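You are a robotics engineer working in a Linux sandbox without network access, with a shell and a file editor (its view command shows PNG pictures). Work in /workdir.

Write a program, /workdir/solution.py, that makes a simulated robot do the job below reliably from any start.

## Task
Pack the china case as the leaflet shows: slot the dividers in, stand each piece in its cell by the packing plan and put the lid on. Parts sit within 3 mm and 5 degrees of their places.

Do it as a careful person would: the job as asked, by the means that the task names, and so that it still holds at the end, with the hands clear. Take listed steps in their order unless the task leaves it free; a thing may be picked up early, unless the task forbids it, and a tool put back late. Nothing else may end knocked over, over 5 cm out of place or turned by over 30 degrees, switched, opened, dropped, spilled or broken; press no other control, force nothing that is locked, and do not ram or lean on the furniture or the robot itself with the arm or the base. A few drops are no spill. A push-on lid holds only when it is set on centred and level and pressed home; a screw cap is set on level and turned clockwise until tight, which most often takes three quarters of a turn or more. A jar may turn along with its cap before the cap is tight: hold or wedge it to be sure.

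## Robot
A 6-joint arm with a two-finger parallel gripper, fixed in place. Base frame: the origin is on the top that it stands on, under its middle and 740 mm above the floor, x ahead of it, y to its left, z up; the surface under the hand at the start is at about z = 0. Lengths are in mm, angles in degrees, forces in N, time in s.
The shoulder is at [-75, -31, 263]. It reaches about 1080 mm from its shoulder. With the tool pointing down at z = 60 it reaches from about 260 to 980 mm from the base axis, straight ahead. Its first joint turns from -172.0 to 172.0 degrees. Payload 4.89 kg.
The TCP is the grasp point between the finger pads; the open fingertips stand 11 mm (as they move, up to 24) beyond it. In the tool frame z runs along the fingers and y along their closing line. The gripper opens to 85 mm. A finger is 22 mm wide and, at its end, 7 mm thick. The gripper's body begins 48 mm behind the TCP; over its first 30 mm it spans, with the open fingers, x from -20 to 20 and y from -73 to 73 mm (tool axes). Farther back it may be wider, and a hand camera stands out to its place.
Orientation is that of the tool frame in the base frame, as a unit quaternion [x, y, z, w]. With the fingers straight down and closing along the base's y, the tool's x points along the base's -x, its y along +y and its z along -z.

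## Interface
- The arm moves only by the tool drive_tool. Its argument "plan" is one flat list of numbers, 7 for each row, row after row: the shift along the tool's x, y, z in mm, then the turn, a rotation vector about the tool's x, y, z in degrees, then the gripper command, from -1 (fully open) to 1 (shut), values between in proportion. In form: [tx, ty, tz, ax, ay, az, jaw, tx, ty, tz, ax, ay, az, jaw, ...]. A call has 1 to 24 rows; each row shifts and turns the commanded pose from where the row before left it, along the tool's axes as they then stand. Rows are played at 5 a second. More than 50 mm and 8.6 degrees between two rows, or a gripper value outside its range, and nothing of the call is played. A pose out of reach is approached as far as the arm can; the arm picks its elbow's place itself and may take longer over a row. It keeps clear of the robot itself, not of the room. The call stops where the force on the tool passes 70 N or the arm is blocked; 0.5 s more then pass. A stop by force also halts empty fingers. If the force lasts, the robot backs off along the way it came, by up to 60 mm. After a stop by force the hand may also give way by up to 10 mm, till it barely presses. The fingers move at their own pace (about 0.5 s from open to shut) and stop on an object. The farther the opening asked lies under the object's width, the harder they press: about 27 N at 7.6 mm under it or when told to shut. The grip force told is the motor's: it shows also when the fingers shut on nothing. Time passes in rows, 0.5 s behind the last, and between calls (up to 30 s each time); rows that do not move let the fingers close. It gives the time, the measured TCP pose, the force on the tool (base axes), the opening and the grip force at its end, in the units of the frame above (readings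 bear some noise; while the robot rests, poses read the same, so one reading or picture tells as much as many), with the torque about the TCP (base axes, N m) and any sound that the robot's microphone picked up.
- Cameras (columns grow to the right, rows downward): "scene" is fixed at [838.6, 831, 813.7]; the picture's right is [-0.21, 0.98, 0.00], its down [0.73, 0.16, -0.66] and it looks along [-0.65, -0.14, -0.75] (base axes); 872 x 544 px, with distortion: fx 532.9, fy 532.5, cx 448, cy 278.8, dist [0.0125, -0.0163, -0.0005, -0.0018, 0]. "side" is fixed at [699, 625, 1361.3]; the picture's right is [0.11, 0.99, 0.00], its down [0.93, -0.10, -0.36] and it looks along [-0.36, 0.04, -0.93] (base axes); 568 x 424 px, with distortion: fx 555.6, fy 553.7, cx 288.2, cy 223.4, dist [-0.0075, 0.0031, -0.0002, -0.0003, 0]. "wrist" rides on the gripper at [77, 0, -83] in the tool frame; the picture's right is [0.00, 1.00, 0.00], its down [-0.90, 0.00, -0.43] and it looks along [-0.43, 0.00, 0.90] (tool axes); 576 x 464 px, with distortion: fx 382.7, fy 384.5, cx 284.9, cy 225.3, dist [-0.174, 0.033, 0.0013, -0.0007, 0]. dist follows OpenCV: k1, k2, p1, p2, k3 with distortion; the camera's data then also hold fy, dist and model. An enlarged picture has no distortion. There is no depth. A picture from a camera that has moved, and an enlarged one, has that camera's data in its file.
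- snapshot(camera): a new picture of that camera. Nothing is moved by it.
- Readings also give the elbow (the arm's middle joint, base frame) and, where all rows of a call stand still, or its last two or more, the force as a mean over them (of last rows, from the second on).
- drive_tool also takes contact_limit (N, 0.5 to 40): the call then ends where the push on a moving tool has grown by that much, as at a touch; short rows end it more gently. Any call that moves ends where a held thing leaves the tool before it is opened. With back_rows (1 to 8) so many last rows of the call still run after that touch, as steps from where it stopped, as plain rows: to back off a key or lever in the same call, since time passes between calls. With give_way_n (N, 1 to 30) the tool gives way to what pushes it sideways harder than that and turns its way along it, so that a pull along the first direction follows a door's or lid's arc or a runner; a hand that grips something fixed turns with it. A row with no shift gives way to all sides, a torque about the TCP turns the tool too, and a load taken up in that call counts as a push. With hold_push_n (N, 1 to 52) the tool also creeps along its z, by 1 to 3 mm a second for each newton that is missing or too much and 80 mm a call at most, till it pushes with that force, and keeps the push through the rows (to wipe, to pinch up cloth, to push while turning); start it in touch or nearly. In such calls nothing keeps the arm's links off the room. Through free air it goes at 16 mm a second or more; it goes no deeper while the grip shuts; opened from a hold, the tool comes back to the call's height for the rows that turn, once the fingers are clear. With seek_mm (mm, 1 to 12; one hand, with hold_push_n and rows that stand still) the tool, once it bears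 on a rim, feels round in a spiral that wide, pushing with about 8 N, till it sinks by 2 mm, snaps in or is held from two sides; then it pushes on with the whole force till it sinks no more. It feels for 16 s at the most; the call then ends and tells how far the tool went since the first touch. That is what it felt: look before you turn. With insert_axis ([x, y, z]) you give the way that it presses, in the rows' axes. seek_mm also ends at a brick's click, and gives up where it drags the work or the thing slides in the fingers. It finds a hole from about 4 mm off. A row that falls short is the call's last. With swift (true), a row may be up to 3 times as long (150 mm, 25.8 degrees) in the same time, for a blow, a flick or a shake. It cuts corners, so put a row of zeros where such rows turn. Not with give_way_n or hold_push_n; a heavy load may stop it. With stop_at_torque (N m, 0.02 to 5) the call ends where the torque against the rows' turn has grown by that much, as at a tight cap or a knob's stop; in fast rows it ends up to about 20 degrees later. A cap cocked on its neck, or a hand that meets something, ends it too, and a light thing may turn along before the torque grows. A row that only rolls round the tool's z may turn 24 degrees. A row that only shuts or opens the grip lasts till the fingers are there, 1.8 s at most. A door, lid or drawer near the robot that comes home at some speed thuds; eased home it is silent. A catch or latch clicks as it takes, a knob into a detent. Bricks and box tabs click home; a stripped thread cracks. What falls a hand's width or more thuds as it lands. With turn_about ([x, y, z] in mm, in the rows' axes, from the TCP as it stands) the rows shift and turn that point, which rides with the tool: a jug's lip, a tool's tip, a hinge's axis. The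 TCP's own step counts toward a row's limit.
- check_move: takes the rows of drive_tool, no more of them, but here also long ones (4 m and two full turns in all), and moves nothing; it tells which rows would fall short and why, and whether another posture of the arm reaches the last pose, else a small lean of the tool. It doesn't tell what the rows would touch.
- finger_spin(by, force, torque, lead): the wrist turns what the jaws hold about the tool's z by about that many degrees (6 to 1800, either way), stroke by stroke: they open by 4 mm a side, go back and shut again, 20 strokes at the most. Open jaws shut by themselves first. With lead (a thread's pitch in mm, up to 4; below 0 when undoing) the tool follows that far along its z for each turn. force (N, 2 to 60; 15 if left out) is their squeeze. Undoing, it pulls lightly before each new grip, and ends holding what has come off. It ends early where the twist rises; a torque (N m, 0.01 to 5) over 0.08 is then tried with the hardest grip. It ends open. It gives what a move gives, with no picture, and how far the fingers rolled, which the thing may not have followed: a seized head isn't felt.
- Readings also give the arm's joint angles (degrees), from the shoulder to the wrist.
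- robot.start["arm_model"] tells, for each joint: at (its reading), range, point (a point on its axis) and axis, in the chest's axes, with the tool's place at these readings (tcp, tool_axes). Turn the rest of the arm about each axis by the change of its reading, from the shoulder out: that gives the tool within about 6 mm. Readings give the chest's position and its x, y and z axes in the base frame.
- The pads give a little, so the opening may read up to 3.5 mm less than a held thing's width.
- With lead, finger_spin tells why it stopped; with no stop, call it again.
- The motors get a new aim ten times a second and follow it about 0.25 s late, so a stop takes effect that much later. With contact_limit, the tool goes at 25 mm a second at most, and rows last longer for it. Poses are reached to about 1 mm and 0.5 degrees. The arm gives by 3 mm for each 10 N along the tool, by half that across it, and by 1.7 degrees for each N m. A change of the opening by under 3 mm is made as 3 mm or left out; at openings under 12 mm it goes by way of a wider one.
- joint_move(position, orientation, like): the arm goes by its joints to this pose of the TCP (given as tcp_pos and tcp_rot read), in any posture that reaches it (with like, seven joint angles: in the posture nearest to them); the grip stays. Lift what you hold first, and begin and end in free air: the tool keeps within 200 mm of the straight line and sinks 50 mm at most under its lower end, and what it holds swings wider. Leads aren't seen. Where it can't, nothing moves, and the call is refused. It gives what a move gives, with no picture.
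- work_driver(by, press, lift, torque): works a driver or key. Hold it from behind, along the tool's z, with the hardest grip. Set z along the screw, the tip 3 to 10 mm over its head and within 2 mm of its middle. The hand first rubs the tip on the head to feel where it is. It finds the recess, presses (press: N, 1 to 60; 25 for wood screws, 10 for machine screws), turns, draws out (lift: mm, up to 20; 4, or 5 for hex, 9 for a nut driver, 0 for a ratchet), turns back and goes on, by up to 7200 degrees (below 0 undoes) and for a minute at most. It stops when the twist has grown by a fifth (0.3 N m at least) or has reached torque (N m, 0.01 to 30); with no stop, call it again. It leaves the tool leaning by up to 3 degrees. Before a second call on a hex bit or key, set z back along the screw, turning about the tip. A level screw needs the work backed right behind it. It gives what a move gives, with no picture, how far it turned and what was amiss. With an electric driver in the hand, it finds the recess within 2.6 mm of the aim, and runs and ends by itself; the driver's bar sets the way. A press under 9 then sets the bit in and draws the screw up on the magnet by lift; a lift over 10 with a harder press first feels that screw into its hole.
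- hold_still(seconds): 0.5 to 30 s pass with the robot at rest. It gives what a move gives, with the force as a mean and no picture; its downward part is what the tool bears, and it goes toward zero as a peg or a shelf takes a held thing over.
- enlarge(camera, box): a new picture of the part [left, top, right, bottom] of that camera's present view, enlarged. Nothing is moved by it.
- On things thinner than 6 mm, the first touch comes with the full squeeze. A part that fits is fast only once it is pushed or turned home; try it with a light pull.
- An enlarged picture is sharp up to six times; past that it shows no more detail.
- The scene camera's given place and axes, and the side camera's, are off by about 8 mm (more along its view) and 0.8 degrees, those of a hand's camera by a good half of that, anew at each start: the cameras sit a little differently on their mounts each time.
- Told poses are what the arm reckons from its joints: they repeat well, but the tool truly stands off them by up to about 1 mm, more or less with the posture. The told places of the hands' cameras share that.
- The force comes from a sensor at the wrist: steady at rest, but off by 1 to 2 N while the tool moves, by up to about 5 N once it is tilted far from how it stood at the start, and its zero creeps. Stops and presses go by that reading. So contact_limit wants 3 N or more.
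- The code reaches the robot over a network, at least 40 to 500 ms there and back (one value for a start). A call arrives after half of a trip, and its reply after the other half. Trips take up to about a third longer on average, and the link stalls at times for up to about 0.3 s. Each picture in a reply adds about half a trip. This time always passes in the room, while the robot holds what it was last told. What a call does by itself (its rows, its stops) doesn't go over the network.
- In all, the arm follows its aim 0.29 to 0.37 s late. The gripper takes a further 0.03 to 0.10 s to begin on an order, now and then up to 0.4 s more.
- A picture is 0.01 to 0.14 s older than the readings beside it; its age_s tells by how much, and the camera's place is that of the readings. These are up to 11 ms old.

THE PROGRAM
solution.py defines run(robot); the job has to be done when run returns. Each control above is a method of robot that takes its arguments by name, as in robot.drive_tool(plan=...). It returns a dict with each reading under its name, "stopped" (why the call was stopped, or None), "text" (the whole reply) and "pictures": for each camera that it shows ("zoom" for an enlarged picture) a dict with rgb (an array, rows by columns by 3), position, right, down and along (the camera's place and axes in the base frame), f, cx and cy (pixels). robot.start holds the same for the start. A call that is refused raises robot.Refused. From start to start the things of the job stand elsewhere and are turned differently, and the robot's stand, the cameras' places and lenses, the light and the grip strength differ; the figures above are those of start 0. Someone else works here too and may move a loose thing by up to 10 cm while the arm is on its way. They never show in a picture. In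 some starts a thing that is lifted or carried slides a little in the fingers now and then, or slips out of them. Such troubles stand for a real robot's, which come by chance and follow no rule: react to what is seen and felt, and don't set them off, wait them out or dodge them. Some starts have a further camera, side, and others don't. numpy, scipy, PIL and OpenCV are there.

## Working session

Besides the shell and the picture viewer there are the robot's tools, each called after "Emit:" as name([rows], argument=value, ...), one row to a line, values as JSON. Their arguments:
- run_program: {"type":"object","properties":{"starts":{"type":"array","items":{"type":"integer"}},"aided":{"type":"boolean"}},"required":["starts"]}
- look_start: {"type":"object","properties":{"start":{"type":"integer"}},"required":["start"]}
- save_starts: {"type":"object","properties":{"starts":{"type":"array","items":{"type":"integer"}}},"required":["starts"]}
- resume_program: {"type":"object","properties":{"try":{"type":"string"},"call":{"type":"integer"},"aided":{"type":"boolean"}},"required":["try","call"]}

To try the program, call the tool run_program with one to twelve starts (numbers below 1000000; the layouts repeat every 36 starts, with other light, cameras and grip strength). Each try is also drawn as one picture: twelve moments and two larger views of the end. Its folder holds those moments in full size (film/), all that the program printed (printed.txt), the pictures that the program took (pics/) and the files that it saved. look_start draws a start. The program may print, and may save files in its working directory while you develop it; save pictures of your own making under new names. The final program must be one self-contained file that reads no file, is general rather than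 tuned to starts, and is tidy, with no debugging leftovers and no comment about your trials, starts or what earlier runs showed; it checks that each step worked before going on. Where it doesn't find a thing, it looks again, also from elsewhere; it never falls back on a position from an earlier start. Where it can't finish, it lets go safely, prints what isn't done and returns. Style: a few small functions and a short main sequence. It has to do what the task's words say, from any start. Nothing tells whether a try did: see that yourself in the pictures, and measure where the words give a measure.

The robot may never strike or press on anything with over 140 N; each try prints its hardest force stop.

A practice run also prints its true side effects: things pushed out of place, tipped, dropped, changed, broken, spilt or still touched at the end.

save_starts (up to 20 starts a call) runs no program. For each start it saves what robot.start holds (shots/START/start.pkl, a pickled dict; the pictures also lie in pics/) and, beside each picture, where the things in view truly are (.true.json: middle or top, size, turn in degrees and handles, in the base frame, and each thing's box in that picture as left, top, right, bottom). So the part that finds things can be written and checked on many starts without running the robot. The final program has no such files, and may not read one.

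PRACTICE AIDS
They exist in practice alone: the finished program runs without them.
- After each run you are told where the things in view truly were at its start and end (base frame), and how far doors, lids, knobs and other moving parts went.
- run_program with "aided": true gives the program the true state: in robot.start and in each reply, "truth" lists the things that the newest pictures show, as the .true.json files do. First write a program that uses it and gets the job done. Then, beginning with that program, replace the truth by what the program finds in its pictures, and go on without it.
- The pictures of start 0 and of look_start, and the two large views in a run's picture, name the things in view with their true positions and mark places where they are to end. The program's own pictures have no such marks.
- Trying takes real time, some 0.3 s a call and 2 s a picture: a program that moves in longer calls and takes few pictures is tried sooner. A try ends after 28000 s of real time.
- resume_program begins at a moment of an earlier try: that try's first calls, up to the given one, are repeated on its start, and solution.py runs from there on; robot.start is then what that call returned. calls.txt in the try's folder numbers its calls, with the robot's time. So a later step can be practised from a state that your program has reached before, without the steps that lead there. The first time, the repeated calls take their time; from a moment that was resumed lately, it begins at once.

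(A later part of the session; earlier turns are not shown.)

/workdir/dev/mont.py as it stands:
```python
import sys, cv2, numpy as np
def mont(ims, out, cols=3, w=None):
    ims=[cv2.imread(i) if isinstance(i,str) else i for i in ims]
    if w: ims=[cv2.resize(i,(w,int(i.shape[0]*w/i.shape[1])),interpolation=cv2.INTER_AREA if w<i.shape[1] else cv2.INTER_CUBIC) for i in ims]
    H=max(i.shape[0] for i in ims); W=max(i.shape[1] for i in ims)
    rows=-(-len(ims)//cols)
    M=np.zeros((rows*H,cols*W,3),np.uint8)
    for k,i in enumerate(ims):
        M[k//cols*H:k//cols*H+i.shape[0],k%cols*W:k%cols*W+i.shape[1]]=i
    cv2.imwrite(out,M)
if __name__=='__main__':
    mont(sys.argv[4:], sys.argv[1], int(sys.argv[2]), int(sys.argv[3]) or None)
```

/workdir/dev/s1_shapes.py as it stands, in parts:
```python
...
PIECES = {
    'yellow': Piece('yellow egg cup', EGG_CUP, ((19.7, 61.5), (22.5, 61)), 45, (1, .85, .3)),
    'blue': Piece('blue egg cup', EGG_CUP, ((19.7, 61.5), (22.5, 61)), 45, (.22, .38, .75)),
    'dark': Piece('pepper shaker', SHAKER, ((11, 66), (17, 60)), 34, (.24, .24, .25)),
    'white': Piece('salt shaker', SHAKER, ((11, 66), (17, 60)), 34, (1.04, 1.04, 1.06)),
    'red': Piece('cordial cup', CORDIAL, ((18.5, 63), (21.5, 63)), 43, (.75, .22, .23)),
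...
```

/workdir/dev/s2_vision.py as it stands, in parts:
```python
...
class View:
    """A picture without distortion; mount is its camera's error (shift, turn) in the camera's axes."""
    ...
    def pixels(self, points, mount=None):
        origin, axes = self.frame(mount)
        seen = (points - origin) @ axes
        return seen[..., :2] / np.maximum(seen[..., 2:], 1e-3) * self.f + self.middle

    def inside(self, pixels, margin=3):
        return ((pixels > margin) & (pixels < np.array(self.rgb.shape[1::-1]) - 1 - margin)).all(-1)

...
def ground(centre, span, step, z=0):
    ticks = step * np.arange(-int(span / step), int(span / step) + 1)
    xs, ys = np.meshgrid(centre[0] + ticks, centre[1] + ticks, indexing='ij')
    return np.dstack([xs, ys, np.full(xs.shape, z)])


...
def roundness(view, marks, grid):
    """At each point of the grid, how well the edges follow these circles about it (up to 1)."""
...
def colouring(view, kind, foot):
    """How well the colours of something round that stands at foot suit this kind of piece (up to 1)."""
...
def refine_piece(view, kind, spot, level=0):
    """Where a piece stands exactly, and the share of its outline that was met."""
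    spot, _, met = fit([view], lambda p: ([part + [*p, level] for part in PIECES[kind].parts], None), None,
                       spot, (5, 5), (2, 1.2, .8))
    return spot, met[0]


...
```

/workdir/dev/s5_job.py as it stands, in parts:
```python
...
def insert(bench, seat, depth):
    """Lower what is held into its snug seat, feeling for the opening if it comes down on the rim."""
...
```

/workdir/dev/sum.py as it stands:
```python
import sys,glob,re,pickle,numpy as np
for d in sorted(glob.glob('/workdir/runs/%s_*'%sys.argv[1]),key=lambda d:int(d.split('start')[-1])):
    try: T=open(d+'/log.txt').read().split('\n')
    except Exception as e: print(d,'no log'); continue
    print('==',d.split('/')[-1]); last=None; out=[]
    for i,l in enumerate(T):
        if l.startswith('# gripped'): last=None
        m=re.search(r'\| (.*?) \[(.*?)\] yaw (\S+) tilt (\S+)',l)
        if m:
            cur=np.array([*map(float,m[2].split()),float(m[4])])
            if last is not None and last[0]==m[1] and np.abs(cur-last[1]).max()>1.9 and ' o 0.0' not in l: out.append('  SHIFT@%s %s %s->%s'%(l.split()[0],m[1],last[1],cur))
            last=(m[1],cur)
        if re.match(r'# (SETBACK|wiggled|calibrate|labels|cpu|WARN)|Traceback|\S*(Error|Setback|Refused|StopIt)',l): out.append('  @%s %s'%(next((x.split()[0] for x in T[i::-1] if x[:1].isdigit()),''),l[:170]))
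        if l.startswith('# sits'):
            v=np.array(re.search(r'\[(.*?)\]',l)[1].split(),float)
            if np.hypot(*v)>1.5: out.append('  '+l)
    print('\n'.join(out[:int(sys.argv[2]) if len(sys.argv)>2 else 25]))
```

Emit:
run_program(starts=[0,12,22,25,16,23], aided=true)

```text
start 0: the program ran to its end; ended at 440 s after 284 calls; force stops 0; side effects: none; picture: runs/012_start0/film.png
truly, at the start (base frame, mm): china case middle [216.0, 609.0, 25.0], turned 21.0 degrees; long divider middle [-112.0, 492.0, 26.0], turned 47.0 degrees; short divider middle [-110.0, 391.0, 26.0], turned 47.0 degrees; short divider middle [-11.0, 499.0, 26.0], turned 47.0 degrees; short divider middle [-86.0, 469.0, 26.0], turned 47.0 degrees; egg cup middle [431.0, 762.0, 31.0], turned -52.0 degrees; egg cup middle [463.0, 902.0, 31.0], turned -154.0 degrees; egg cup middle [390.0, 708.0, 31.0], turned 134.0 degrees; egg cup middle [311.0, 931.0, 31.0], turned -59.0 degrees; cordial cup middle [354.0, 818.0, 32.0], turned -110.0 degrees; cordial cup middle [529.0, 834.0, 32.0], turned -7.0 degrees; salt shaker middle [65.0, 776.0, 33.0], turned -26.0 degrees; pepper shaker middle [176.0, 841.0, 33.0], turned 147.0 degrees; china case lid middle [93.0, 326.0, 33.0], turned 53.0 degrees; divider rack middle [-86.0, 469.0, 9.0], turned 47.0 degrees; leaflet middle [-183.0, 749.0, 133.0], turned 45.0 degrees
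truly, at the end (base frame, mm): china case middle [216.0, 610.0, 25.0], turned 21.0 degrees; long divider middle [217.0, 610.0, 29.0], turned 21.0 degrees; short divider middle [164.0, 590.0, 29.0], turned 111.0 degrees; short divider middle [269.0, 630.0, 29.0], turned 111.0 degrees; short divider middle [216.0, 611.0, 29.0], turned 111.0 degrees; egg cup middle [431.0, 762.0, 31.0], turned -52.0 degrees; egg cup middle [463.0, 902.0, 31.0], turned -154.0 degrees; egg cup middle [232.0, 647.0, 39.0], turned 89.0 degrees; egg cup middle [311.0, 931.0, 31.0], turned -59.0 degrees; cordial cup middle [354.0, 818.0, 32.0], turned -110.0 degrees; cordial cup middle [529.0, 834.0, 32.0], turned -7.0 degrees; salt shaker middle [65.0, 776.0, 33.0], turned -26.0 degrees; pepper shaker middle [176.0, 841.0, 33.0], turned 147.0 degrees; china case lid middle [93.0, 326.0, 33.0], turned 53.0 degrees; leaflet middle [-183.0, 749.0, 133.0], turned 45.0 degrees; divider rack middle [-94.0, 477.0, 9.0], turned 46.0 degrees
CRASH , in run
    persist(bench, pack_piece, kind, cell)
    ~~~~~~~^^^^^^^^^^^^^^^^^^^^^^^^^^^^^^^
  File "solution.py", line 834, in persist
    return step(bench, *details)
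  File "solution.py", line 766, in pack_piece
    bench.note_pieces(next(views))
                      ~~~~^^^^^^^
StopIteration

start 12: the program ran to its end; ended at 466 s after 285 calls; force stops 0; side effects: none; picture: runs/012_start12/film.png
truly, at the start (base frame, mm): china case middle [700.0, -192.0, 25.0], turned -117.0 degrees; long divider middle [493.0, 76.0, 26.0], turned -43.0 degrees; short divider middle [392.0, 74.0, 26.0], turned -43.0 degrees; short divider middle [499.0, -25.0, 26.0], turned -43.0 degrees; short divider middle [469.0, 50.0, 26.0], turned -43.0 degrees; egg cup middle [842.0, -265.0, 31.0], turned -60.0 degrees; egg cup middle [963.0, -517.0, 31.0], turned -38.0 degrees; egg cup middle [940.0, -213.0, 31.0], turned -43.0 degrees; egg cup middle [720.0, -549.0, 31.0], turned -87.0 degrees; cordial cup middle [746.0, -388.0, 32.0], turned -109.0 degrees; cordial cup middle [909.0, -357.0, 32.0], turned 61.0 degrees; salt shaker middle [1029.0, -316.0, 33.0], turned -129.0 degrees; pepper shaker middle [683.0, -456.0, 33.0], turned 84.0 degrees; china case lid middle [347.0, -79.0, 33.0], turned 150.0 degrees; divider rack middle [469.0, 50.0, 9.0], turned -43.0 degrees; leaflet middle [774.0, 143.0, 133.0], turned -44.0 degrees
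truly, at the end (base frame, mm): china case middle [700.0, -192.0, 25.0], turned -117.0 degrees; long divider middle [700.0, -192.0, 29.0], turned 63.0 degrees; short divider middle [725.0, -143.0, 29.0], turned 153.0 degrees; short divider middle [674.0, -242.0, 29.0], turned 153.0 degrees; short divider middle [699.0, -193.0, 29.0], turned 153.0 degrees; egg cup middle [687.0, -280.0, 39.0], turned -59.0 degrees; egg cup middle [963.0, -519.0, 31.0], turned -40.0 degrees; egg cup middle [712.0, -231.0, 39.0], turned -89.0 degrees; egg cup middle [688.0, -154.0, 39.0], turned -87.0 degrees; cordial cup middle [746.0, -388.0, 32.0], turned -109.0 degrees; cordial cup middle [909.0, -357.0, 32.0], turned 61.0 degrees; salt shaker middle [1029.0, -316.0, 33.0], turned -129.0 degrees; pepper shaker middle [683.0, -456.0, 33.0], turned 84.0 degrees; china case lid middle [347.0, -79.0, 33.0], turned 150.0 degrees; leaflet middle [774.0, 143.0, 133.0], turned -44.0 degrees; divider rack middle [469.0, 50.0, 9.0], turned -43.0 degrees
CRASH h, *details)
  File "solution.py", line 784, in pack_piece
    require(bench.follow_case(arm.look()), 'the case has moved')
    ~~~~~~~^^^^^^^^^^^^^^^^^^^^^^^^^^^^^^^^^^^^^^^^^^^^^^^^^^^^^
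  File "solution.py", line 524, in require
    raise Setback(otherwise)
<run_path>.Setback: the case has moved

start 22: the program ran to its end; ended at 538 s after 356 calls; force stops 0; side effects: none; picture: runs/012_start22/film.png
truly, at the start (base frame, mm): china case middle [691.0, 165.0, 25.0], turned -46.0 degrees; long divider middle [929.0, 245.0, 26.0], turned -148.0 degrees; short divider middle [955.0, 343.0, 26.0], turned -148.0 degrees; short divider middle [830.0, 267.0, 26.0], turned -148.0 degrees; short divider middle [911.0, 275.0, 26.0], turned -148.0 degrees; egg cup middle [420.0, 38.0, 31.0], turned -50.0 degrees; egg cup middle [423.0, -299.0, 31.0], turned -105.0 degrees; egg cup middle [229.0, -64.0, 31.0], turned -80.0 degrees; egg cup middle [330.0, 68.0, 31.0], turned 75.0 degrees; cordial cup middle [499.0, -59.0, 32.0], turned -91.0 degrees; cordial cup middle [552.0, 112.0, 32.0], turned 47.0 degrees; salt shaker middle [272.0, -158.0, 33.0], turned -37.0 degrees; pepper shaker middle [589.0, 24.0, 33.0], turned -45.0 degrees; china case lid middle [768.0, 462.0, 33.0], turned -161.0 degrees
truly, at the end (base frame, mm): china case middle [690.0, 164.0, 25.0], turned -46.0 degrees; long divider middle [690.0, 164.0, 29.0], turned -46.0 degrees; short divider middle [728.0, 124.0, 29.0], turned 44.0 degrees; short divider middle [652.0, 205.0, 29.0], turned -136.0 degrees; short divider middle [690.0, 165.0, 29.0], turned -136.0 degrees; egg cup middle [768.0, 124.0, 39.0], turned -50.0 degrees; egg cup middle [651.0, 244.0, 39.0], turned -86.0 degrees; egg cup middle [649.0, 165.0, 39.0], turned -81.0 degrees; egg cup middle [731.0, 164.0, 39.0], turned 33.0 degrees; cordial cup middle [689.0, 125.0, 40.0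], turned -92.0 degrees; cordial cup middle [611.0, 205.0, 40.0], turned 47.0 degrees; salt shaker middle [727.0, 84.0, 41.0], turned -36.0 degrees; pepper shaker middle [690.0, 203.0, 41.0], turned -45.0 degrees; china case lid middle [768.0, 462.0, 33.0], turned -161.0 degrees; packing plan middle [647.0, -137.0, 113.0], turned -141.0 degrees
CRASH , line 838, in persist
    recover(bench)
    ~~~~~~~^^^^^^^
  File "solution.py", line 828, in recover
    bench.find(CASE, 170)
    ~~~~~~~~~~^^^^^^^^^^^
  File "solution.py", line 638, in find
    raise Setback(f'the {thing.name} is not to be seen')
<run_path>.Setback: the case is not to be seen

start 25: the program ran to its end; ended at 474 s after 321 calls; force stops 0; side effects: none; picture: runs/012_start25/film.png
truly, at the start (base frame, mm): china case middle [617.0, -220.0, 25.0], turned -45.0 degrees; long divider middle [484.0, 96.0, 26.0], turned -44.0 degrees; short divider middle [383.0, 95.0, 26.0], turned -44.0 degrees; short divider middle [489.0, -5.0, 26.0], turned -44.0 degrees; short divider middle [460.0, 70.0, 26.0], turned -44.0 degrees; egg cup middle [867.0, -324.0, 31.0], turned 91.0 degrees; egg cup middle [565.0, -547.0, 31.0], turned -166.0 degrees; egg cup middle [695.0, -597.0, 31.0], turned -112.0 degrees; egg cup middle [534.0, -472.0, 31.0], turned 14.0 degrees; cordial cup middle [741.0, -453.0, 32.0], turned -88.0 degrees; cordial cup middle [540.0, -354.0, 32.0], turned 1.0 degrees; salt shaker middle [930.0, -573.0, 33.0], turned -45.0 degrees; pepper shaker middle [1010.0, -379.0, 33.0], turned -92.0 degrees; china case lid middle [347.0, -84.0, 33.0], turned -51.0 degrees; leaflet middle [698.0, 100.0, 133.0], turned -50.0 degrees; divider rack middle [460.0,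 70.0, 9.0], turned -44.0 degrees
truly, at the end (base frame, mm): china case middle [618.0, -220.0, 25.0], turned -45.0 degrees; long divider middle [619.0, -220.0, 29.0], turned 135.0 degrees; short divider middle [579.0, -180.0, 29.0], turned -135.0 degrees; short divider middle [658.0, -260.0, 29.0], turned -135.0 degrees; short divider middle [619.0, -220.0, 29.0], turned -135.0 degrees; egg cup middle [580.0, -141.0, 39.0], turned 91.0 degrees; egg cup middle [697.0, -261.0, 39.0], turned -164.0 degrees; egg cup middle [578.0, -221.0, 39.0], turned -112.0 degrees; egg cup middle [658.0, -221.0, 39.0], turned 58.0 degrees; cordial cup middle [539.0, -180.0, 40.0], turned -88.0 degrees; cordial cup middle [618.0, -260.0, 40.0], turned 0.0 degrees; salt shaker middle [659.0, -299.0, 41.0], turned -31.0 degrees; pepper shaker middle [618.0, -180.0, 41.0], turned -138.0 degrees; china case lid middle [343.0, -80.0, 33.0], turned -51.0 degrees; divider rack middle [461.0, 71.0, 9.0], turned -44.0 degrees; leaflet middle [698.0, 100.0, 133.0], turned -50.0 degrees

start 16: the program ran to its end; ended at 454 s after 312 calls; force stops 0; side effects: none; picture: runs/012_start16/film.png
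truly, at the start (base frame, mm): china case middle [585.0, -261.0, 25.0], turned -179.0 degrees; long divider middle [854.0, -426.0, 26.0], turned 155.0 degrees; short divider middle [950.0, -393.0, 26.0], turned 155.0 degrees; short divider middle [817.0, -332.0, 26.0], turned 155.0 degrees; short divider middle [869.0, -394.0, 26.0], turned 155.0 degrees; egg cup middle [652.0, -142.0, 31.0], turned 159.0 degrees; egg cup middle [323.0, -311.0, 31.0], turned -99.0 degrees; egg cup middle [188.0, -274.0, 31.0], turned -117.0 degrees; egg cup middle [447.0, -454.0, 31.0], turned 136.0 degrees; cordial cup middle [478.0, -100.0, 32.0], turned -175.0 degrees; cordial cup middle [250.0, -17.0, 32.0], turned -59.0 degrees; salt shaker middle [251.0, -397.0, 33.0], turned 39.0 degrees; pepper shaker middle [137.0, -370.0, 33.0], turned 164.0 degrees; china case lid middle [901.0, -99.0, 33.0], turned 176.0 degrees; packing plan middle [284.0, -598.0, 113.0], turned 172.0 degrees
truly, at the end (base frame, mm): china case middle [585.0, -261.0, 25.0], turned -179.0 degrees; long divider middle [585.0, -262.0, 29.0], turned -179.0 degrees; short divider middle [529.0, -262.0, 29.0], turned 91.0 degrees; short divider middle [586.0, -261.0, 29.0], turned 91.0 degrees; short divider middle [642.0, -261.0, 29.0], turned 91.0 degrees; egg cup middle [501.0, -289.0, 39.0], turned 159.0 degrees; egg cup middle [669.0, -287.0, 39.0], turned -105.0 degrees; egg cup middle [612.0, -232.0, 39.0], turned -117.0 degrees; egg cup middle [557.0, -289.0, 39.0], turned -180.0 degrees; cordial cup middle [668.0, -232.0, 40.0], turned -175.0 degrees; cordial cup middle [556.0, -233.0, 40.0], turned -59.0 degrees; salt shaker middle [500.0, -234.0, 41.0], turned 36.0 degrees; pepper shaker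 middle [612.0, -288.0, 41.0], turned 164.0 degrees; china case lid middle [901.0, -96.0, 33.0], turned 176.0 degrees; divider rack middle [869.0, -394.0, 9.0], turned 155.0 degrees

start 23: the program ran to its end; ended at 679 s after 369 calls; force stops 0; side effects: none; picture: runs/012_start23/film.png
truly, at the start (base frame, mm): china case middle [548.0, -309.0, 25.0], turned 107.0 degrees; long divider middle [567.0, 49.0, 26.0], turned -48.0 degrees; short divider middle [466.0, 57.0, 26.0], turned -48.0 degrees; short divider middle [563.0, -52.0, 26.0], turned -48.0 degrees; short divider middle [541.0, 26.0, 26.0], turned -48.0 degrees; egg cup middle [746.0, -264.0, 31.0], turned -2.0 degrees; egg cup middle [883.0, -301.0, 31.0], turned -52.0 degrees; egg cup middle [988.0, -428.0, 31.0], turned 28.0 degrees; egg cup middle [859.0, -404.0, 31.0], turned 63.0 degrees; cordial cup middle [698.0, -492.0, 32.0], turned -79.0 degrees; cordial cup middle [822.0, -545.0, 32.0], turned -118.0 degrees; salt shaker middle [797.0, -353.0, 33.0], turned 104.0 degrees; pepper shaker middle [704.0, -149.0, 33.0], turned -171.0 degrees; china case lid middle [385.0, -52.0, 33.0], turned -41.0 degrees; divider rack middle [541.0, 26.0, 9.0], turned -48.0 degrees; leaflet middle [710.0, 106.0, 133.0], turned -47.0 degrees
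truly, at the end (base frame, mm): china case middle [550.0, -309.0, 25.0], turned 108.0 degrees; long divider middle [549.0, -309.0, 29.0], turned -72.0 degrees; short divider middle [566.0, -362.0, 29.0], turned 17.0 degrees; short divider middle [532.0, -256.0, 29.0], turned 17.0 degrees; short divider middle [549.0, -310.0, 29.0], turned 18.0 degrees; egg cup middle [548.0, -398.0, 39.0], turned 13.0 degrees; egg cup middle [498.0, -238.0, 39.0], turned -37.0 degrees; egg cup middle [586.0, -327.0, 39.0], turned 13.0 degrees; egg cup middle [515.0, -292.0, 39.0], turned 18.0 degrees; cordial cup middle [568.0, -274.0, 40.0], turned -78.0 degrees; cordial cup middle [602.0, -381.0, 40.0], turned -118.0 degrees; salt shaker middle [553.0, -221.0, 41.0], turned 89.0 degrees; pepper shaker middle [532.0, -344.0, 41.0], turned -156.0 degrees; china case lid middle [385.0, -58.0, 33.0], turned -40.0 degrees; divider rack middle [541.0, 26.0, 9.0], turned -48.0 degrees; leaflet middle [710.0, 106.0, 133.0], turned -47.0 degrees
```

```bash
cd /workdir; python3 dev/sum.py 012 18
```

```text
== 012_start0
  @29 # calibrate [217.61 609.22  20.59] [ 1.09  1.57 -2.3   0.21  0.15 -0.02] [1.   1.   1.   1.   1.   1.   0.65 0.86 0.99 0.74]
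  @29 # labels [0.26 0.  ]
  SHIFT@68 long divider [ -0.6   0.8 -25.2   1. ]->[ -0.8   0.5 -31.    0. ]
  @74 # SETBACK it does not go in
  SHIFT@98 long divider [ -0.7   0.4 -31.    1. ]->[ -1.3   0.2 -21.7   0. ]
  @99 # SETBACK the long divider slipped out
  @155 # wiggled 1 23.0
  SHIFT@174 short divider [ 26.8   0.4 -21.7   1. ]->[ 28.1   1.2 -25.9   3. ]
  SHIFT@204 short divider [ 34.7   0.6 -21.9   0. ]->[ 34.7   1.3 -21.    3. ]
  @204 # wiggled 1 37.7
  SHIFT@205 short divider [ 34.7   1.3 -21.    3. ]->[ 32.8   1.2 -13.4  19. ]
  @205 # SETBACK it does not go in
  SHIFT@229 short divider [ 32.4   0.3 -13.2  19. ]->[ 26.3   0.7 -22.4   0. ]
  @284 Traceback (most recent call last):
  @284 StopIteration
  @284 # cpu 24
== 012_start12
  @30 # calibrate [ 699.08 -192.39   63.05] [-5.23  1.18  0.69  0.    0.1  -0.61] [1.   1.   1.   0.91 1.   1.   0.83 0.96 0.95 0.84]
  @30 # labels [0.   0.41]
  SHIFT@188 egg cup [ -1.    0.2 -38.4   0. ]->[ -8.9   0.1 -36.7   0. ]
  @193 # SETBACK the case has moved
  @219 # SETBACK the case has moved
  @245 # SETBACK the case has moved
  @271 # SETBACK the case has moved
  @285 Traceback (most recent call last):
  @285 <run_path>.Setback: the case has moved
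  @285 # cpu 14
== 012_start16
  @30 # calibrate [ 584.78 -260.9     0.63] [-2.21 -0.77  3.76 -0.08  0.43  0.04] [1.   0.92 1.   1.   1.   1.   0.84 0.98 0.88 0.82]
  @30 # labels [0.   0.34]
  SHIFT@119 short divider [ 26.9   0.5 -22.3   0. ]->[ 30.5   0.8 -22.1   0. ]
  SHIFT@272 cordial cup [ -1.1   0.4 -37.2   0. ]->[ -7.1  -0.  -35.6   0. ]
  @312 # cpu 14
== 012_start22
  @33 # calibrate [690.91 164.28 133.91] [ 4.34 -1.2   1.99  0.14 -0.09 -0.1 ] [1.   1.   1.   1.   1.   1.   0.85 0.99 0.9  0.77]
  @33 # labels [0.   0.39]
  @130 # wiggled 1 27.7
  SHIFT@159 egg cup [ -2.2   0.1 -38.4   1. ]->[ -6.   -0.4 -36.5   0. ]
  SHIFT@177 egg cup [ -6.2   0.3 -36.4   0. ]->[  0.1  -0.4 -38.    0. ]
  @319 # SETBACK the case is not to be seen
  @356 Traceback (most recent call last):
  @356 <run_path>.Setback: the case is not to be seen
  @356 Traceback (most recent call last):
  @356 <run_path>.Setback: the case is not to be seen
  @356 # cpu 18
== 012_start23
  @34 # calibrate [ 548.15 -309.15  107.45] [-2.76 -2.65 -6.57  0.21 -0.07  0.2 ] [1.   1.   1.   1.   1.   1.   0.78 0.77 0.99 0.61]
  @34 # labels [0.32 0.  ]
  @55 # wiggled 1 24.2
  SHIFT@206 egg cup [ -0.6   0.5 -38.6   0. ]->[ -7.9   0.  -35.3   0. ]
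  SHIFT@225 egg cup [ -7.9   0.6 -35.3   0. ]->[ -0.9  -0.1 -38.4   0. ]
  @369 # cpu 15
== 012_start25
  @31 # calibrate [ 617.72 -220.84  134.64] [ 6.58 -1.29  5.86 -0.05 -0.29 -0.4 ] [1.   1.   1.   1.   1.   1.   0.91 0.99 0.86 0.89]
  @31 # labels [0.   0.35]
  @77 # wiggled 1 29.5
  @225 # SETBACK the salt shaker is no longer there
  @321 # cpu 13
```

```bash
cd /workdir && sed -n '/gripped lid/,$p' runs/012_start25/log.txt | grep -v '^# go' | cut -c1-250 | head -16; grep -B5 'gripped lid' runs/012_start25/log.txt | cut -c1-250; echo; sed -n '/^6[5-9] /,/^75 /p' runs/012_start0/log.txt | grep -v '^# go' | cut -c1-290; sed -n '/^9[6-9] /,/^101 /p' runs/012_start0/log.txt | grep -v '^# go' | cut -c1-330
```

```text
# gripped lid
307 t458 r5  [346.9 -85.3 160.9] h-51.2 F [0.0, 0.1, -1.9] T [-0.02, 0.01, -0.01] o 16.0  | china case lid [ -1.6   0.1 -34.9] yaw 0 tilt 0
308 pic wrist | china case lid [ -1.6   0.1 -34.9] yaw 0 tilt 0
309 t459 r1  [347.8 -86.1 159.8] h-51.2 F [-0.1, 0.2, -1.9] T [-0.02, -0.02, 0.0] o 16.0  | china case lid [ -2.1   0.7 -34.8] yaw 0 tilt 0
310 t460 r1  [348.2 -84.1 132.8] h-50.7 F [0.0, 0.2, -0.9] T [-0.03, -0.01, 0.01] o 16.0  | china case lid [ -1.6  -0.2 -34.8] yaw -0 tilt 0
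311 t461 r2  [347.7 -85.2 121.1] h-51.4 F [0.0, -0.2, -1.5] T [0.01, -0.01, 0.0] o 16.0  | china case lid [ -2.   -0.6 -35.1] yaw 0 tilt 0
312 t462 r2  [348.4 -85.5 121.9] h-51.3 F [-0.1, 0.1, -1.6] T [-0.01, -0.03, 0.0] o 16.0  | china case lid [ -2.   -0.2 -34.9] yaw 0 tilt 0
313 pic wrist | china case lid [ -2.   -0.2 -34.9] yaw 0 tilt 0
314 t465 r11 contact=3 [347.1 -84.6 111.8] h-50.8 F [-0.2, 0.6, -1.3] T [-0.09, -0.03, 0.0] o 16.0  | china case lid [ -1.9   0.2 -34.8] yaw -0 tilt 0
# entry 0.2
315 t467 r3 contact=10 [347.1 -84.6 105.3] h-50.8 F [-0.1, 0.0, -1.0] T [0.01, -0.01, 0.0] o 16.0  | china case lid [ -1.9   0.2 -34.3] yaw -0 tilt 0
# seated -2.3
316 t468 r1  [347.2 -84.5 105.3] h-50.8 F [0.0, 0.1, 0.5] T [-0.01, 0.01, 0.0] o 40.3  
317 t469 r3  [347.4 -84.7 160.1] h-50.8 F [-0.1, -0.3, 0.0] T [0.05, 0.0, -0.01] o 40.3  
318 pic wrist 
319 t470 r1  [347.4 -84.8 160. ] h-50.8 F [-0.2, -0.1, -0.2] T [0.02, -0.01, -0.01] o 85.1  
# go [12 12 12 12]
303 t451 r12  [347.1 -86.  160.1] h-51.1 F [0.1, -0.1, 0.6] T [0.01, 0.01, 0.01] o 36.4  
304 t452 r2  [346.3 -86.1 113.4] h-51.2 F [0.0, 0.3, 0.7] T [-0.04, 0.0, -0.01] o 36.4  
305 t455 r10 contact=4 [347.9 -86.7  67.7] h-51.2 F [0.1, 0.0, 0.5] T [0.0, 0.01, 0.0] o 36.4  
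306 t456 r1  [347.8 -86.6  67.6] h-51.2 F [-0.2, -0.3, 1.0] T [0.26, 0.16, 0.05] o 16.0  | china case lid [ -2.4  -0.4 -34.6] yaw 0 tilt 0
# gripped lid

65 t94 r1  [-111.6  493.3   48.3] h46.9 F [-0.1, -0.6, 0.5] T [0.06, 0.02, 0.02] o 4.1  | long divider [ -1.2   0.8 -22.3] yaw 0 tilt 0
# gripped long divider
66 t96 r6  [-111.   492.9  160.2] h46.9 F [0.2, -0.5, -0.2] T [0.07, 0.01, 0.01] o 4.1  | long divider [ -0.6   0.8 -26.2] yaw 0 tilt 0
67 pic wrist | long divider [ -0.6   0.8 -25.2] yaw 0 tilt 1
68 t99 r9  [216.9 609.8 159. ] h20.9 F [0.2, 0.0, -0.3] T [-0.01, 0.03, 0.01] o 4.1  | long divider [ -0.8   0.5 -31. ] yaw 0 tilt 0
69 t100 r2  [216.5 608.1 108.3] h20.4 F [0.4, -0.5, 0.0] T [0.07, 0.06, 0.01] o 4.1  | long divider [ -1.4   0.4 -31.3] yaw 1 tilt 0
70 t101 r2  [217.6 608.1  96.9] h20.5 F [-0.3, 0.5, 0.3] T [0.13, 0.1, 0.05] o 4.1  | long divider [ -1.5   0.5 -30.9] yaw 0 tilt 0
71 t102 r2  [216.6 608.4  98. ] h20.5 F [0.6, -0.3, -0.1] T [0.05, 0.08, 0.0] o 4.1  | long divider [ -0.7  -0.2 -31. ] yaw 0 tilt 0
72 pic wrist | long divider [ -0.7  -0.2 -31. ] yaw 0 tilt 0
73 t106 r11 contact=3 [216.5 608.4  87. ] h20.5 F [0.4, -0.5, 0.0] T [0.07, 0.05, 0.01] o 4.1  | long divider [ -0.3   0.7 -31. ] yaw 0 tilt 0
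# entry -0.3
74 t109 r13 contact=10 [216.7 608.6  60.1] h20.5 F [0.6, 0.1, 1.2] T [-0.01, 0.08, 0.03] o 4.1 stopped in row 12: the force on the tool changed by as much as was asked; the commanded pose now lies on the row's line, as far along as the tool got | long divider [ -0.5   0.6 -31.1] yaw 0 tilt
# seated 8.8
# SETBACK it does not go in
75 t111 r10  [216.5 608.2 159.9] h20.5 F [0.2, -0.2, -0.4] T [0.03, 0.03, 0.0] o 4.1  | long divider [ -0.5  -0.  -30.9] yaw 0 tilt 1
96 t142 r2  [-115.1  497.9   93.5] h47.1 F [0.7, -0.1, 0.3] T [0.02, 0.1, 0.01] o 20.0  
97 t145 r10 contact=4 [-115.   497.8   47.8] h47.1 F [0.5, -0.4, 0.7] T [0.05, 0.08, 0.01] o 20.0  
98 t146 r1  [-115.   497.8   47.7] h47.1 F [0.1, -0.3, 0.7] T [0.04, 0.02, 0.02] o 4.1  | long divider [ -1.3   0.2 -21.7] yaw -0 tilt 0
# gripped long divider
99 t147 r6  [-115.5  497.5  131.4] h47.1 F [0.5, -0.5, -0.4] T [0.07, 0.08, -0.01] o 0.0 stopped in row 5: the held thing left the tool; the commanded pose is now the measured one 
# SETBACK the long divider slipped out
100 t148 r1  [-115.5  497.5  131.5] h47.1 F [0.4, -0.2, -0.3] T [0.03, 0.06, -0.01] o 11.8  
101 t150 r2  [-115.2  497.4  159.8] h47.1 F [0.8, -0.3, -0.3] T [0.04, 0.1, -0.02] o 11.8  
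```

View /workdir/runs/012_start25/film.png

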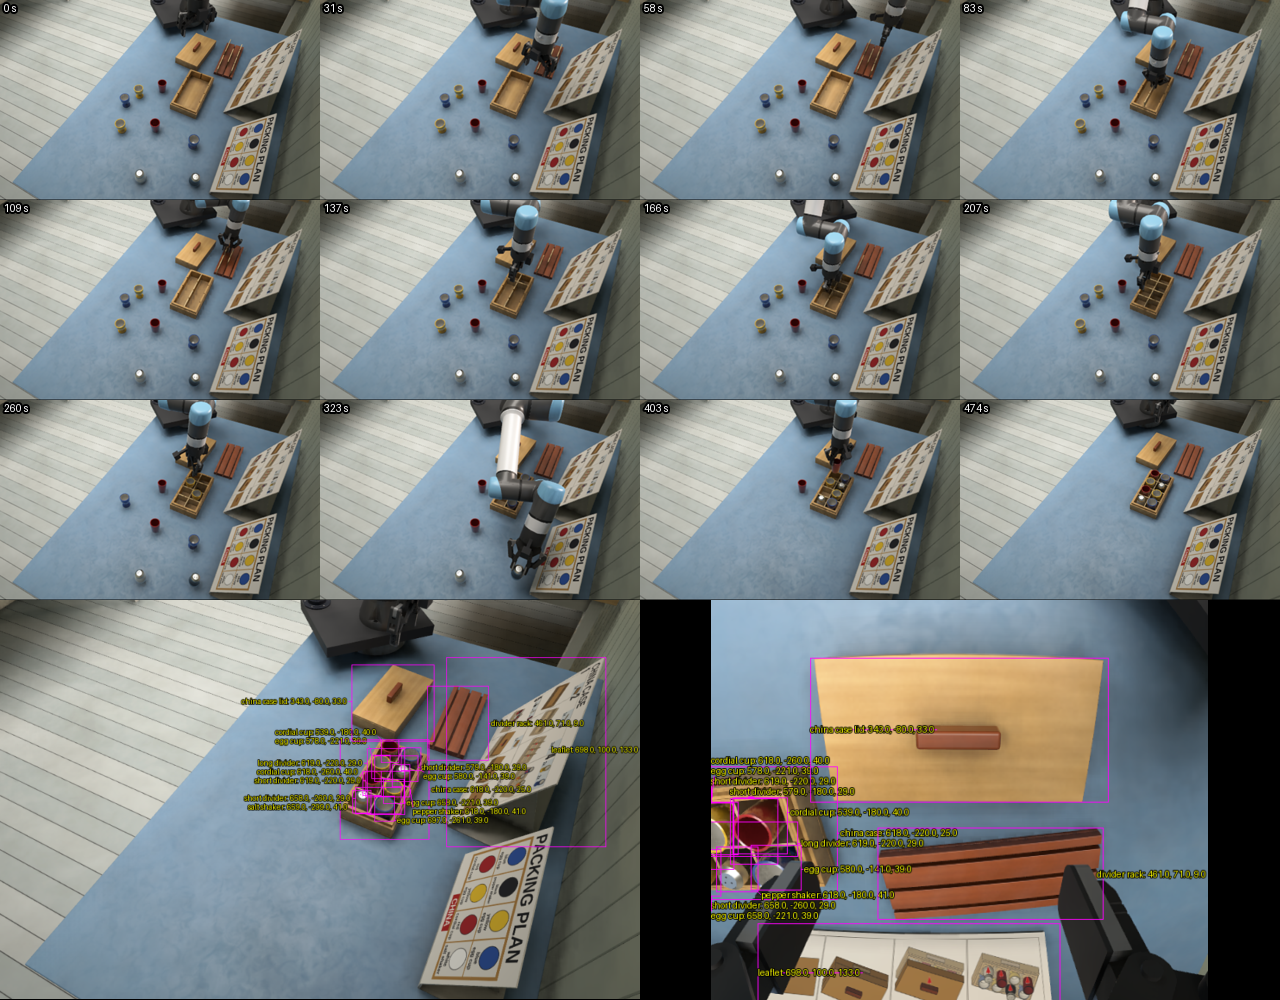

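```bash
cd /workdir
F='grep -v ^#.go'; sed -n '/^100 /,/^112 /p' runs/012_start0/log.txt | grep '^#' | $F | cut -c1-150; echo; sed -n '/^15[3-6] /,/^157 /p;/^20[0-5] /,/^206 /p' runs/012_start0/log.txt | $F | cut -c1-200; grep -E '^# (pieces|divider)' runs/012_start0/log.txt | cut -c1-300; echo; grep -E '^# (follow|pin case)' runs/012_start12/log.txt | cut -c1-80 | tail -14;  grep -E '^# (follow|pin case)' runs/012_start22/log.txt | cut -c1-80 | sed -n '17,26p'
```

```text
# pin case 0.96 [0.93] [217.2 609.4  20.6]
# pin case 0.96 [0.9] [217.3 609.3  20.6]
# pin rack 1.01 [0.59] [-94.  474.4  47.2]

153 pic wrist | short divider [ 27.1   0.8 -21.6] yaw -0 tilt 0
154 t225 r10 contact=3 [174.5 563.8  89.5] h110.6 F [0.1, -0.3, 0.3] T [0.05, 0.02, 0.01] o 4.1 stopped in row 10: the force on the tool changed by as much as was asked; the commanded pose now lies on
# entry 2.5
155 t230 r24 hold_pu=4 [174.7 564.3  74. ] h110.5 F [-1.2, -1.2, 0.9] T [0.02, -0.01, 0.03] o 4.1  | short divider [ 27.8   1.  -22. ] yaw 0 tilt 0
# wiggled 1 23.0
156 t233 r9 contact=10 [174.7 564.2  51.4] h110.6 F [-0.8, -2.5, 6.2] T [0.16, 0.08, 0.08] o 4.1  | short divider [ 27.9   0.9 -22.4] yaw 0 tilt 0
# seated 0.4
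157 t234 r1  [174.6 564.1  51.3] h110.6 F [-0.4, 0.0, 0.6] T [0.0, -0.04, 0.0] o 14.1  
200 t297 r2  [279.6 603.7  97.6] h111.1 F [0.0, -0.3, 0.3] T [0.03, 0.0, 0.01] o 4.1  | short divider [ 35.    1.1 -22.6] yaw -0 tilt 0
201 t298 r2  [279.1 604.1  97.7] h110.5 F [0.1, -0.1, 0.3] T [0.0, 0.03, 0.01] o 4.1  | short divider [ 35.4   0.7 -21.7] yaw 0 tilt 0
202 pic wrist | short divider [ 34.5   1.1 -21.7] yaw 0 tilt 0
203 t301 r11 contact=3 [279.7 603.7  92.9] h110.5 F [-0.4, 0.0, 0.8] T [0.02, -0.06, 0.0] o 4.1 stopped in row 8: the force on the tool changed by as much as was asked; the commanded pose now lies on 
# entry 5.6
204 t306 r24 hold_pu=4 [280.4 603.   89. ] h110.5 F [-0.5, -1.3, 3.2] T [0.19, 0.01, 0.01] o 4.1  | short divider [ 34.7   1.3 -21. ] yaw 0 tilt 3
# wiggled 1 37.7
205 t309 r14 contact=10 [280.6 603.7  66.4] h110.5 F [-0.1, -1.0, 2.3] T [0.12, 0.01, 0.02] o 4.1 stopped in row 11: the force on the tool changed by as much as was asked; the commanded pose now lies 
# seated 15.1
# SETBACK it does not go in
206 t312 r10  [280.  603.5 160.5] h110.5 F [0.1, -0.3, -0.4] T [0.02, 0.03, -0.02] o 4.1  | short divider [ 33.1   1.5 -13.5] yaw 0 tilt 19
# pieces [('yellow', array([392., 709.])), ('red', array([356., 820.])), ('dark', array([178., 843.])), ('blue', array([433., 762.])), ('red', array([535., 835.])), ('white', array([ 66., 779.]))]
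# divider [-111.2  493.5   47.1] [0.43 0.47 0.06] [0.96]
# divider [-114.9  497.6   47.1] [0.35 0.38 0.06] [0.96]
# divider [-119.3  502.3   47.1] [0.46 0.49 0.07] [0.96]
# divider [-123.   404.2   46.8] [0.37 0.4  0.15] [1.]
# divider [-95.  479.3  46. ] [0.33 0.34 0.15] [1.]
# divider [-20.8 500.5  46.4] [20.14 21.06  0.16] [0.94]
# divider [-11.3 511.2  46. ] [0.39 0.4  0.17] [1.]

# follow [-0.44  0.08  0.01] [0.9]
# follow [-0.34  0.05 -0.01] [0.99]
# follow [ 0.31  0.03 -0.01] [0.79]
# follow [ 0.05 -0.16  0.01] [0.94]
# follow [-1.73 -0.31  0.09] [0.69]
# follow [ 0.19 -0.03 -0.01] [0.92]
# follow [1.5  0.13 0.02] [0.3]
# pin case 0.77 [0.72] [ 699.3 -192.5  243.1]
# follow [ 0.66 -0.19  0.42] [0.17]
# pin case 0.76 [0.75] [ 699.3 -192.8  243.1]
# follow [-0.06  0.04  0.21] [0.21]
# pin case 0.76 [0.73] [ 699.3 -192.4  243.1]
# follow [ 1.15 -0.32  0.69] [0.17]
# pin case 0.76 [0.74] [ 699.2 -192.7  243.1]
# follow [-0.14 -0.    0.04] [0.72]
# follow [-0.06  0.13 -0.02] [0.85]
# follow [0.3  0.29 0.07] [0.52]
# follow [ 0.1  -0.02 -0.01] [0.69]
# follow [-0.18  0.02  0.05] [0.62]
# follow [-0.07 -0.05 -0.01] [0.75]
# pin case 0.39 [0.67] [690.3 164.3 313.7]
# pin case 0.45 [1.] [689.9 164.3 313.8]
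# pin case 0.39 [0.68] [690.1 164.4 313.8]
# pin case 0.44 [1.] [690.2 164.6 313.7]
```

```bash
cd /workdir && for s in 0 12 22 25 23; do echo -n "$s: "; grep -E ' pic ' runs/012_start$s/log.txt | cut -d' ' -f1 | tr '\n' ' '; echo; done | cut -c1-520
```

```text
0: 2 3 5 7 9 11 13 15 17 19 22 26 29 32 34 36 37 39 41 42 44 46 49 52 54 56 58 60 67 72 83 84 86 89 91 93 104 105 107 109 111 113 115 117 124 129 137 139 141 148 153 162 164 166 173 178 186 188 190 197 202 214 215 217 220 222 224 231 236 245 250 253 259 262 264 266 268 270 272 274 276 278 280 282 284 
12: 2 3 5 7 9 11 13 15 17 20 23 27 30 33 35 37 44 50 58 60 62 69 74 82 84 86 93 98 106 108 110 117 122 131 136 139 145 149 154 157 163 167 172 175 181 185 190 193 203 204 207 211 216 219 229 230 233 237 242 245 255 256 259 263 268 271 281 282 285 
22: 2 3 5 7 10 12 14 16 18 20 23 26 30 33 36 38 40 42 44 51 56 64 66 68 75 80 87 89 91 98 103 111 113 115 122 128 138 143 146 152 156 161 164 170 174 179 182 188 191 193 195 197 200 205 210 216 220 225 228 234 238 243 246 252 256 261 264 270 274 279 282 288 291 293 294 295 297 299 301 303 305 307 309 311 313 315 317 319 324 325 328 330 331 332 334 336 338 340 342 344 346 348 350 352 354 356 
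25: 2 3 5 8 10 12 14 16 18 21 24 28 31 34 36 38 45 51 59 61 63 70 75 84 86 88 95 100 108 110 112 119 124 133 138 141 147 151 156 159 165 169 174 177 183 187 192 195 201 205 210 213 219 225 231 232 234 239 244 247 253 257 262 265 271 275 280 283 289 292 294 295 297 299 301 308 313 318 321 
23: 2 3 5 7 10 12 14 16 18 20 23 26 31 34 37 39 41 48 53 62 64 66 73 79 87 89 91 92 94 96 97 99 101 104 107 109 111 113 115 122 128 136 138 140 141 143 145 146 148 150 153 156 158 160 162 164 171 177 185 190 193 199 203 208 211 217 222 227 231 237 242 247 251 257 262 267 271 277 281 286 289 295 299 304 307 313 317 322 325 331 334 336 337 339 341 342 345 347 349 356 361 366 369 
```

```bash
cd /workdir && cat > dev/show.py <<'E'
import sys,pickle,glob; sys.path.insert(0,'/workdir/dev')
from mont import *
ims=[]
for a in sys.argv[3:]:
    if ':' in a:
        r,s=a.split(':'); P={p['n']:p for p in pickle.load(open(f'/workdir/runs/{r}_start{s}/log.pkl','rb'))['pics']}; continue
    n=min(P,key=lambda k:abs(k-int(a))); im=P[n]['pic']['rgb'][...,::-1].copy(); cv2.putText(im,f'{s}:{n}',(5,25),0,.9,(0,255,255),2); ims.append(im)
mont(ims,'/workdir/v/a.png',int(sys.argv[1]),int(sys.argv[2]))
E
python3 dev/show.py 4 400 012:0 34 67 72 109 202 220 264 266 012:12 190 193 012:22 161 291 012:25 225 294 308 012:23 208; grep -E '^# (pin|glimpse)' runs/012_start0/log.txt | sed -n '7,16p;20,30p' | cut -c1-70
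```

```text
# pin case 0.95 [0.81] [217.6 608.4  20.5]
# pin rack 0.32 [0.95] [-85.5 469.3  47.1]
# pin rack 0.3 [0.95] [-85.7 469.6  47. ]
# glimpse rack 0.8 [-76. 477.  45.]
# pin rack 0.35 [0.25] [ 81.3 331.7  53.2]
# pin rack 0.35 [0.56] [ 78.2 333.7  53.3]
# glimpse rack 0.91 [-82. 465.  45.]
# pin rack 0.33 [0.96] [-85.2 469.5  47.1]
# pin rack 0.3 [0.96] [-85.5 470.   47.1]
# glimpse rack 0.87 [-88. 471.  45.]
# pin rack 0.99 [0.97] [-85.7 469.9  47.1]
# pin case 0.94 [0.97] [217.6 609.6  20.6]
# pin case 0.96 [0.94] [217.5 609.4  20.6]
# pin rack 1.05 [0.72] [-89.1 469.7  47. ]
# pin case 0.96 [0.93] [217.2 609.4  20.6]
# pin case 0.96 [0.9] [217.3 609.3  20.6]
# pin rack 1.01 [0.59] [-94.  474.4  47.2]
# pin rack 1.0 [0.81] [-92.4 474.7  47.2]
# pin rack 1.03 [0.71] [-94.  474.4  47.1]
# pin case 0.94 [0.98] [217.  610.1  20.6]
# pin rack 1.13 [0.95] [-96.1 479.1  46.8]
```

View /workdir/v/a.png

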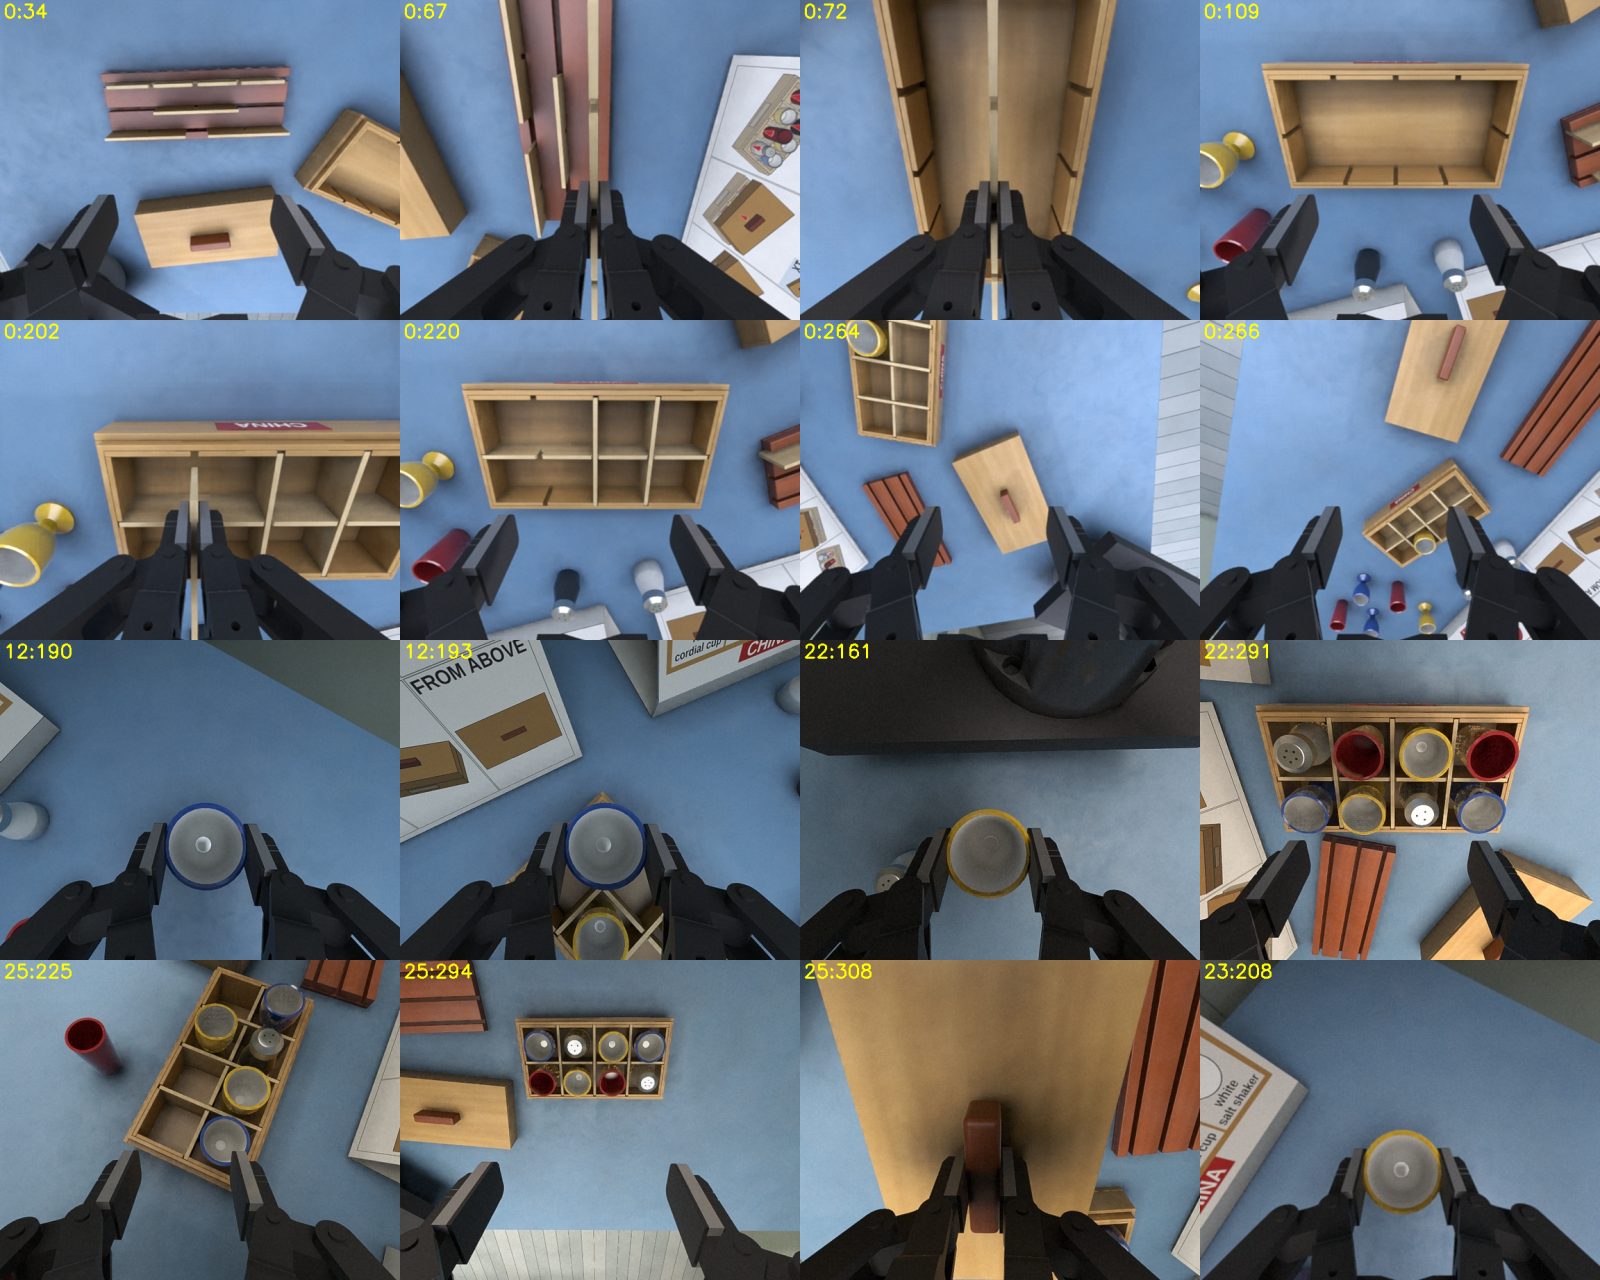

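```bash
cd /workdir && cat > dev/env.py <<'E'
import sys,time,pickle,glob; sys.path.insert(0,'/workdir/dev')
from mont import *
def note(*a): pass
exec(''.join(open(f).read() for f in sorted(glob.glob('/workdir/dev/s[1-9]_*.py'))))
np.set_printoptions(precision=2,suppress=True,linewidth=170)
def load(r,s): 
    L=pickle.load(open(f'/workdir/runs/{r}_start{s}/log.pkl','rb')); L['P']={p['n']:p for p in L['pics']}; return L
def V(L,n): return View(L['P'][n]['pic'],L['mount'])
E
python3 - <<'E'
exec(open('/workdir/dev/env.py').read())
L=load('012',0); ims=[]
for n in [7,9,11,13,15,17]+list(range(262,285,2)):
    v=V(L,n); out=[]
    for k,xy in (('yellow',(311,931)),('blue',(463,902)),('red',(529,834))):
        f=np.array([*xy,0.])
        if v.inside(v.pixels(f+[0,0,62]),10):
            g=ground(xy,40,1.6); sc=roundness(v,PIECES[k].marks,g); i,j=np.unravel_index(sc.argmax(),sc.shape)
            out.append('%s px%s r%.2f c%.2f m%.2f'%(k[0],v.pixels(f+[0,0,62]).astype(int),sc.max(),colouring(v,k,g[i,j]),refine_piece(v,k,g[i,j,:2])[1]))
    print(n,L['P'][n]['pos'].round(),out)
D=pickle.load(open('/workdir/dev/scenes.pkl','rb')); far=[]
for s,(pic,m,tr) in D.items():
    o=np.array(pic['position']); a=np.array(pic['along']); mid=o-a*o[2]/a[2]
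    far.append(max(np.abs(np.array(t['centre'][:2])-mid[:2]).max() for t in tr))
print(np.percentile(far,[50,90,100]))
E
```

```text
7 [216. 608. 330.] []
9 [215. 609. 329.] ['r px[529 281] r0.87 c0.81 m0.68']
11 [216. 608. 331.] ['y px[426 324] r0.23 c0.00 m0.25', 'b px[346 376] r0.69 c0.44 m0.70', 'r px[289 383] r0.84 c0.78 m0.90']
13 [216. 608. 330.] ['y px[207 355] r0.85 c0.43 m0.73', 'b px[105 337] r0.24 c0.05 m0.31', 'r px[ 49 298] r0.85 c0.80 m0.68']
15 [216. 608. 330.] []
17 [216. 609. 330.] []
262 [309. 675. 330.] ['y px[340 315] r0.84 c0.43 m0.76', 'b px[237 329] r0.72 c0.84 m0.69', 'r px[175 307] r0.28 c0.00 m0.24']
264 [219. 431. 330.] []
266 [205. 394. 330.] ['y px[328 442] r0.80 c0.44 m0.75', 'r px[199 438] r0.81 c0.78 m0.94']
268 [373. 280. 331.] ['b px[506 421] r0.18 c0.00 m0.09', 'r px[453 422] r0.14 c0.00 m0.15']
270 [403. 307. 331.] []
272 [597. 480. 330.] ['r px[505 285] r0.86 c0.85 m0.60']
274 [  2. 414. 328.] ['y px[ 70 415] r0.14 c0.00 m0.11']
276 [ -2. 456. 330.] []
278 [-85. 405. 330.] []
280 [-89. 404. 330.] []
282 [-37. 713. 329.] []
284 [-361.  583.  329.] []
[399.   444.32 517.89]
```

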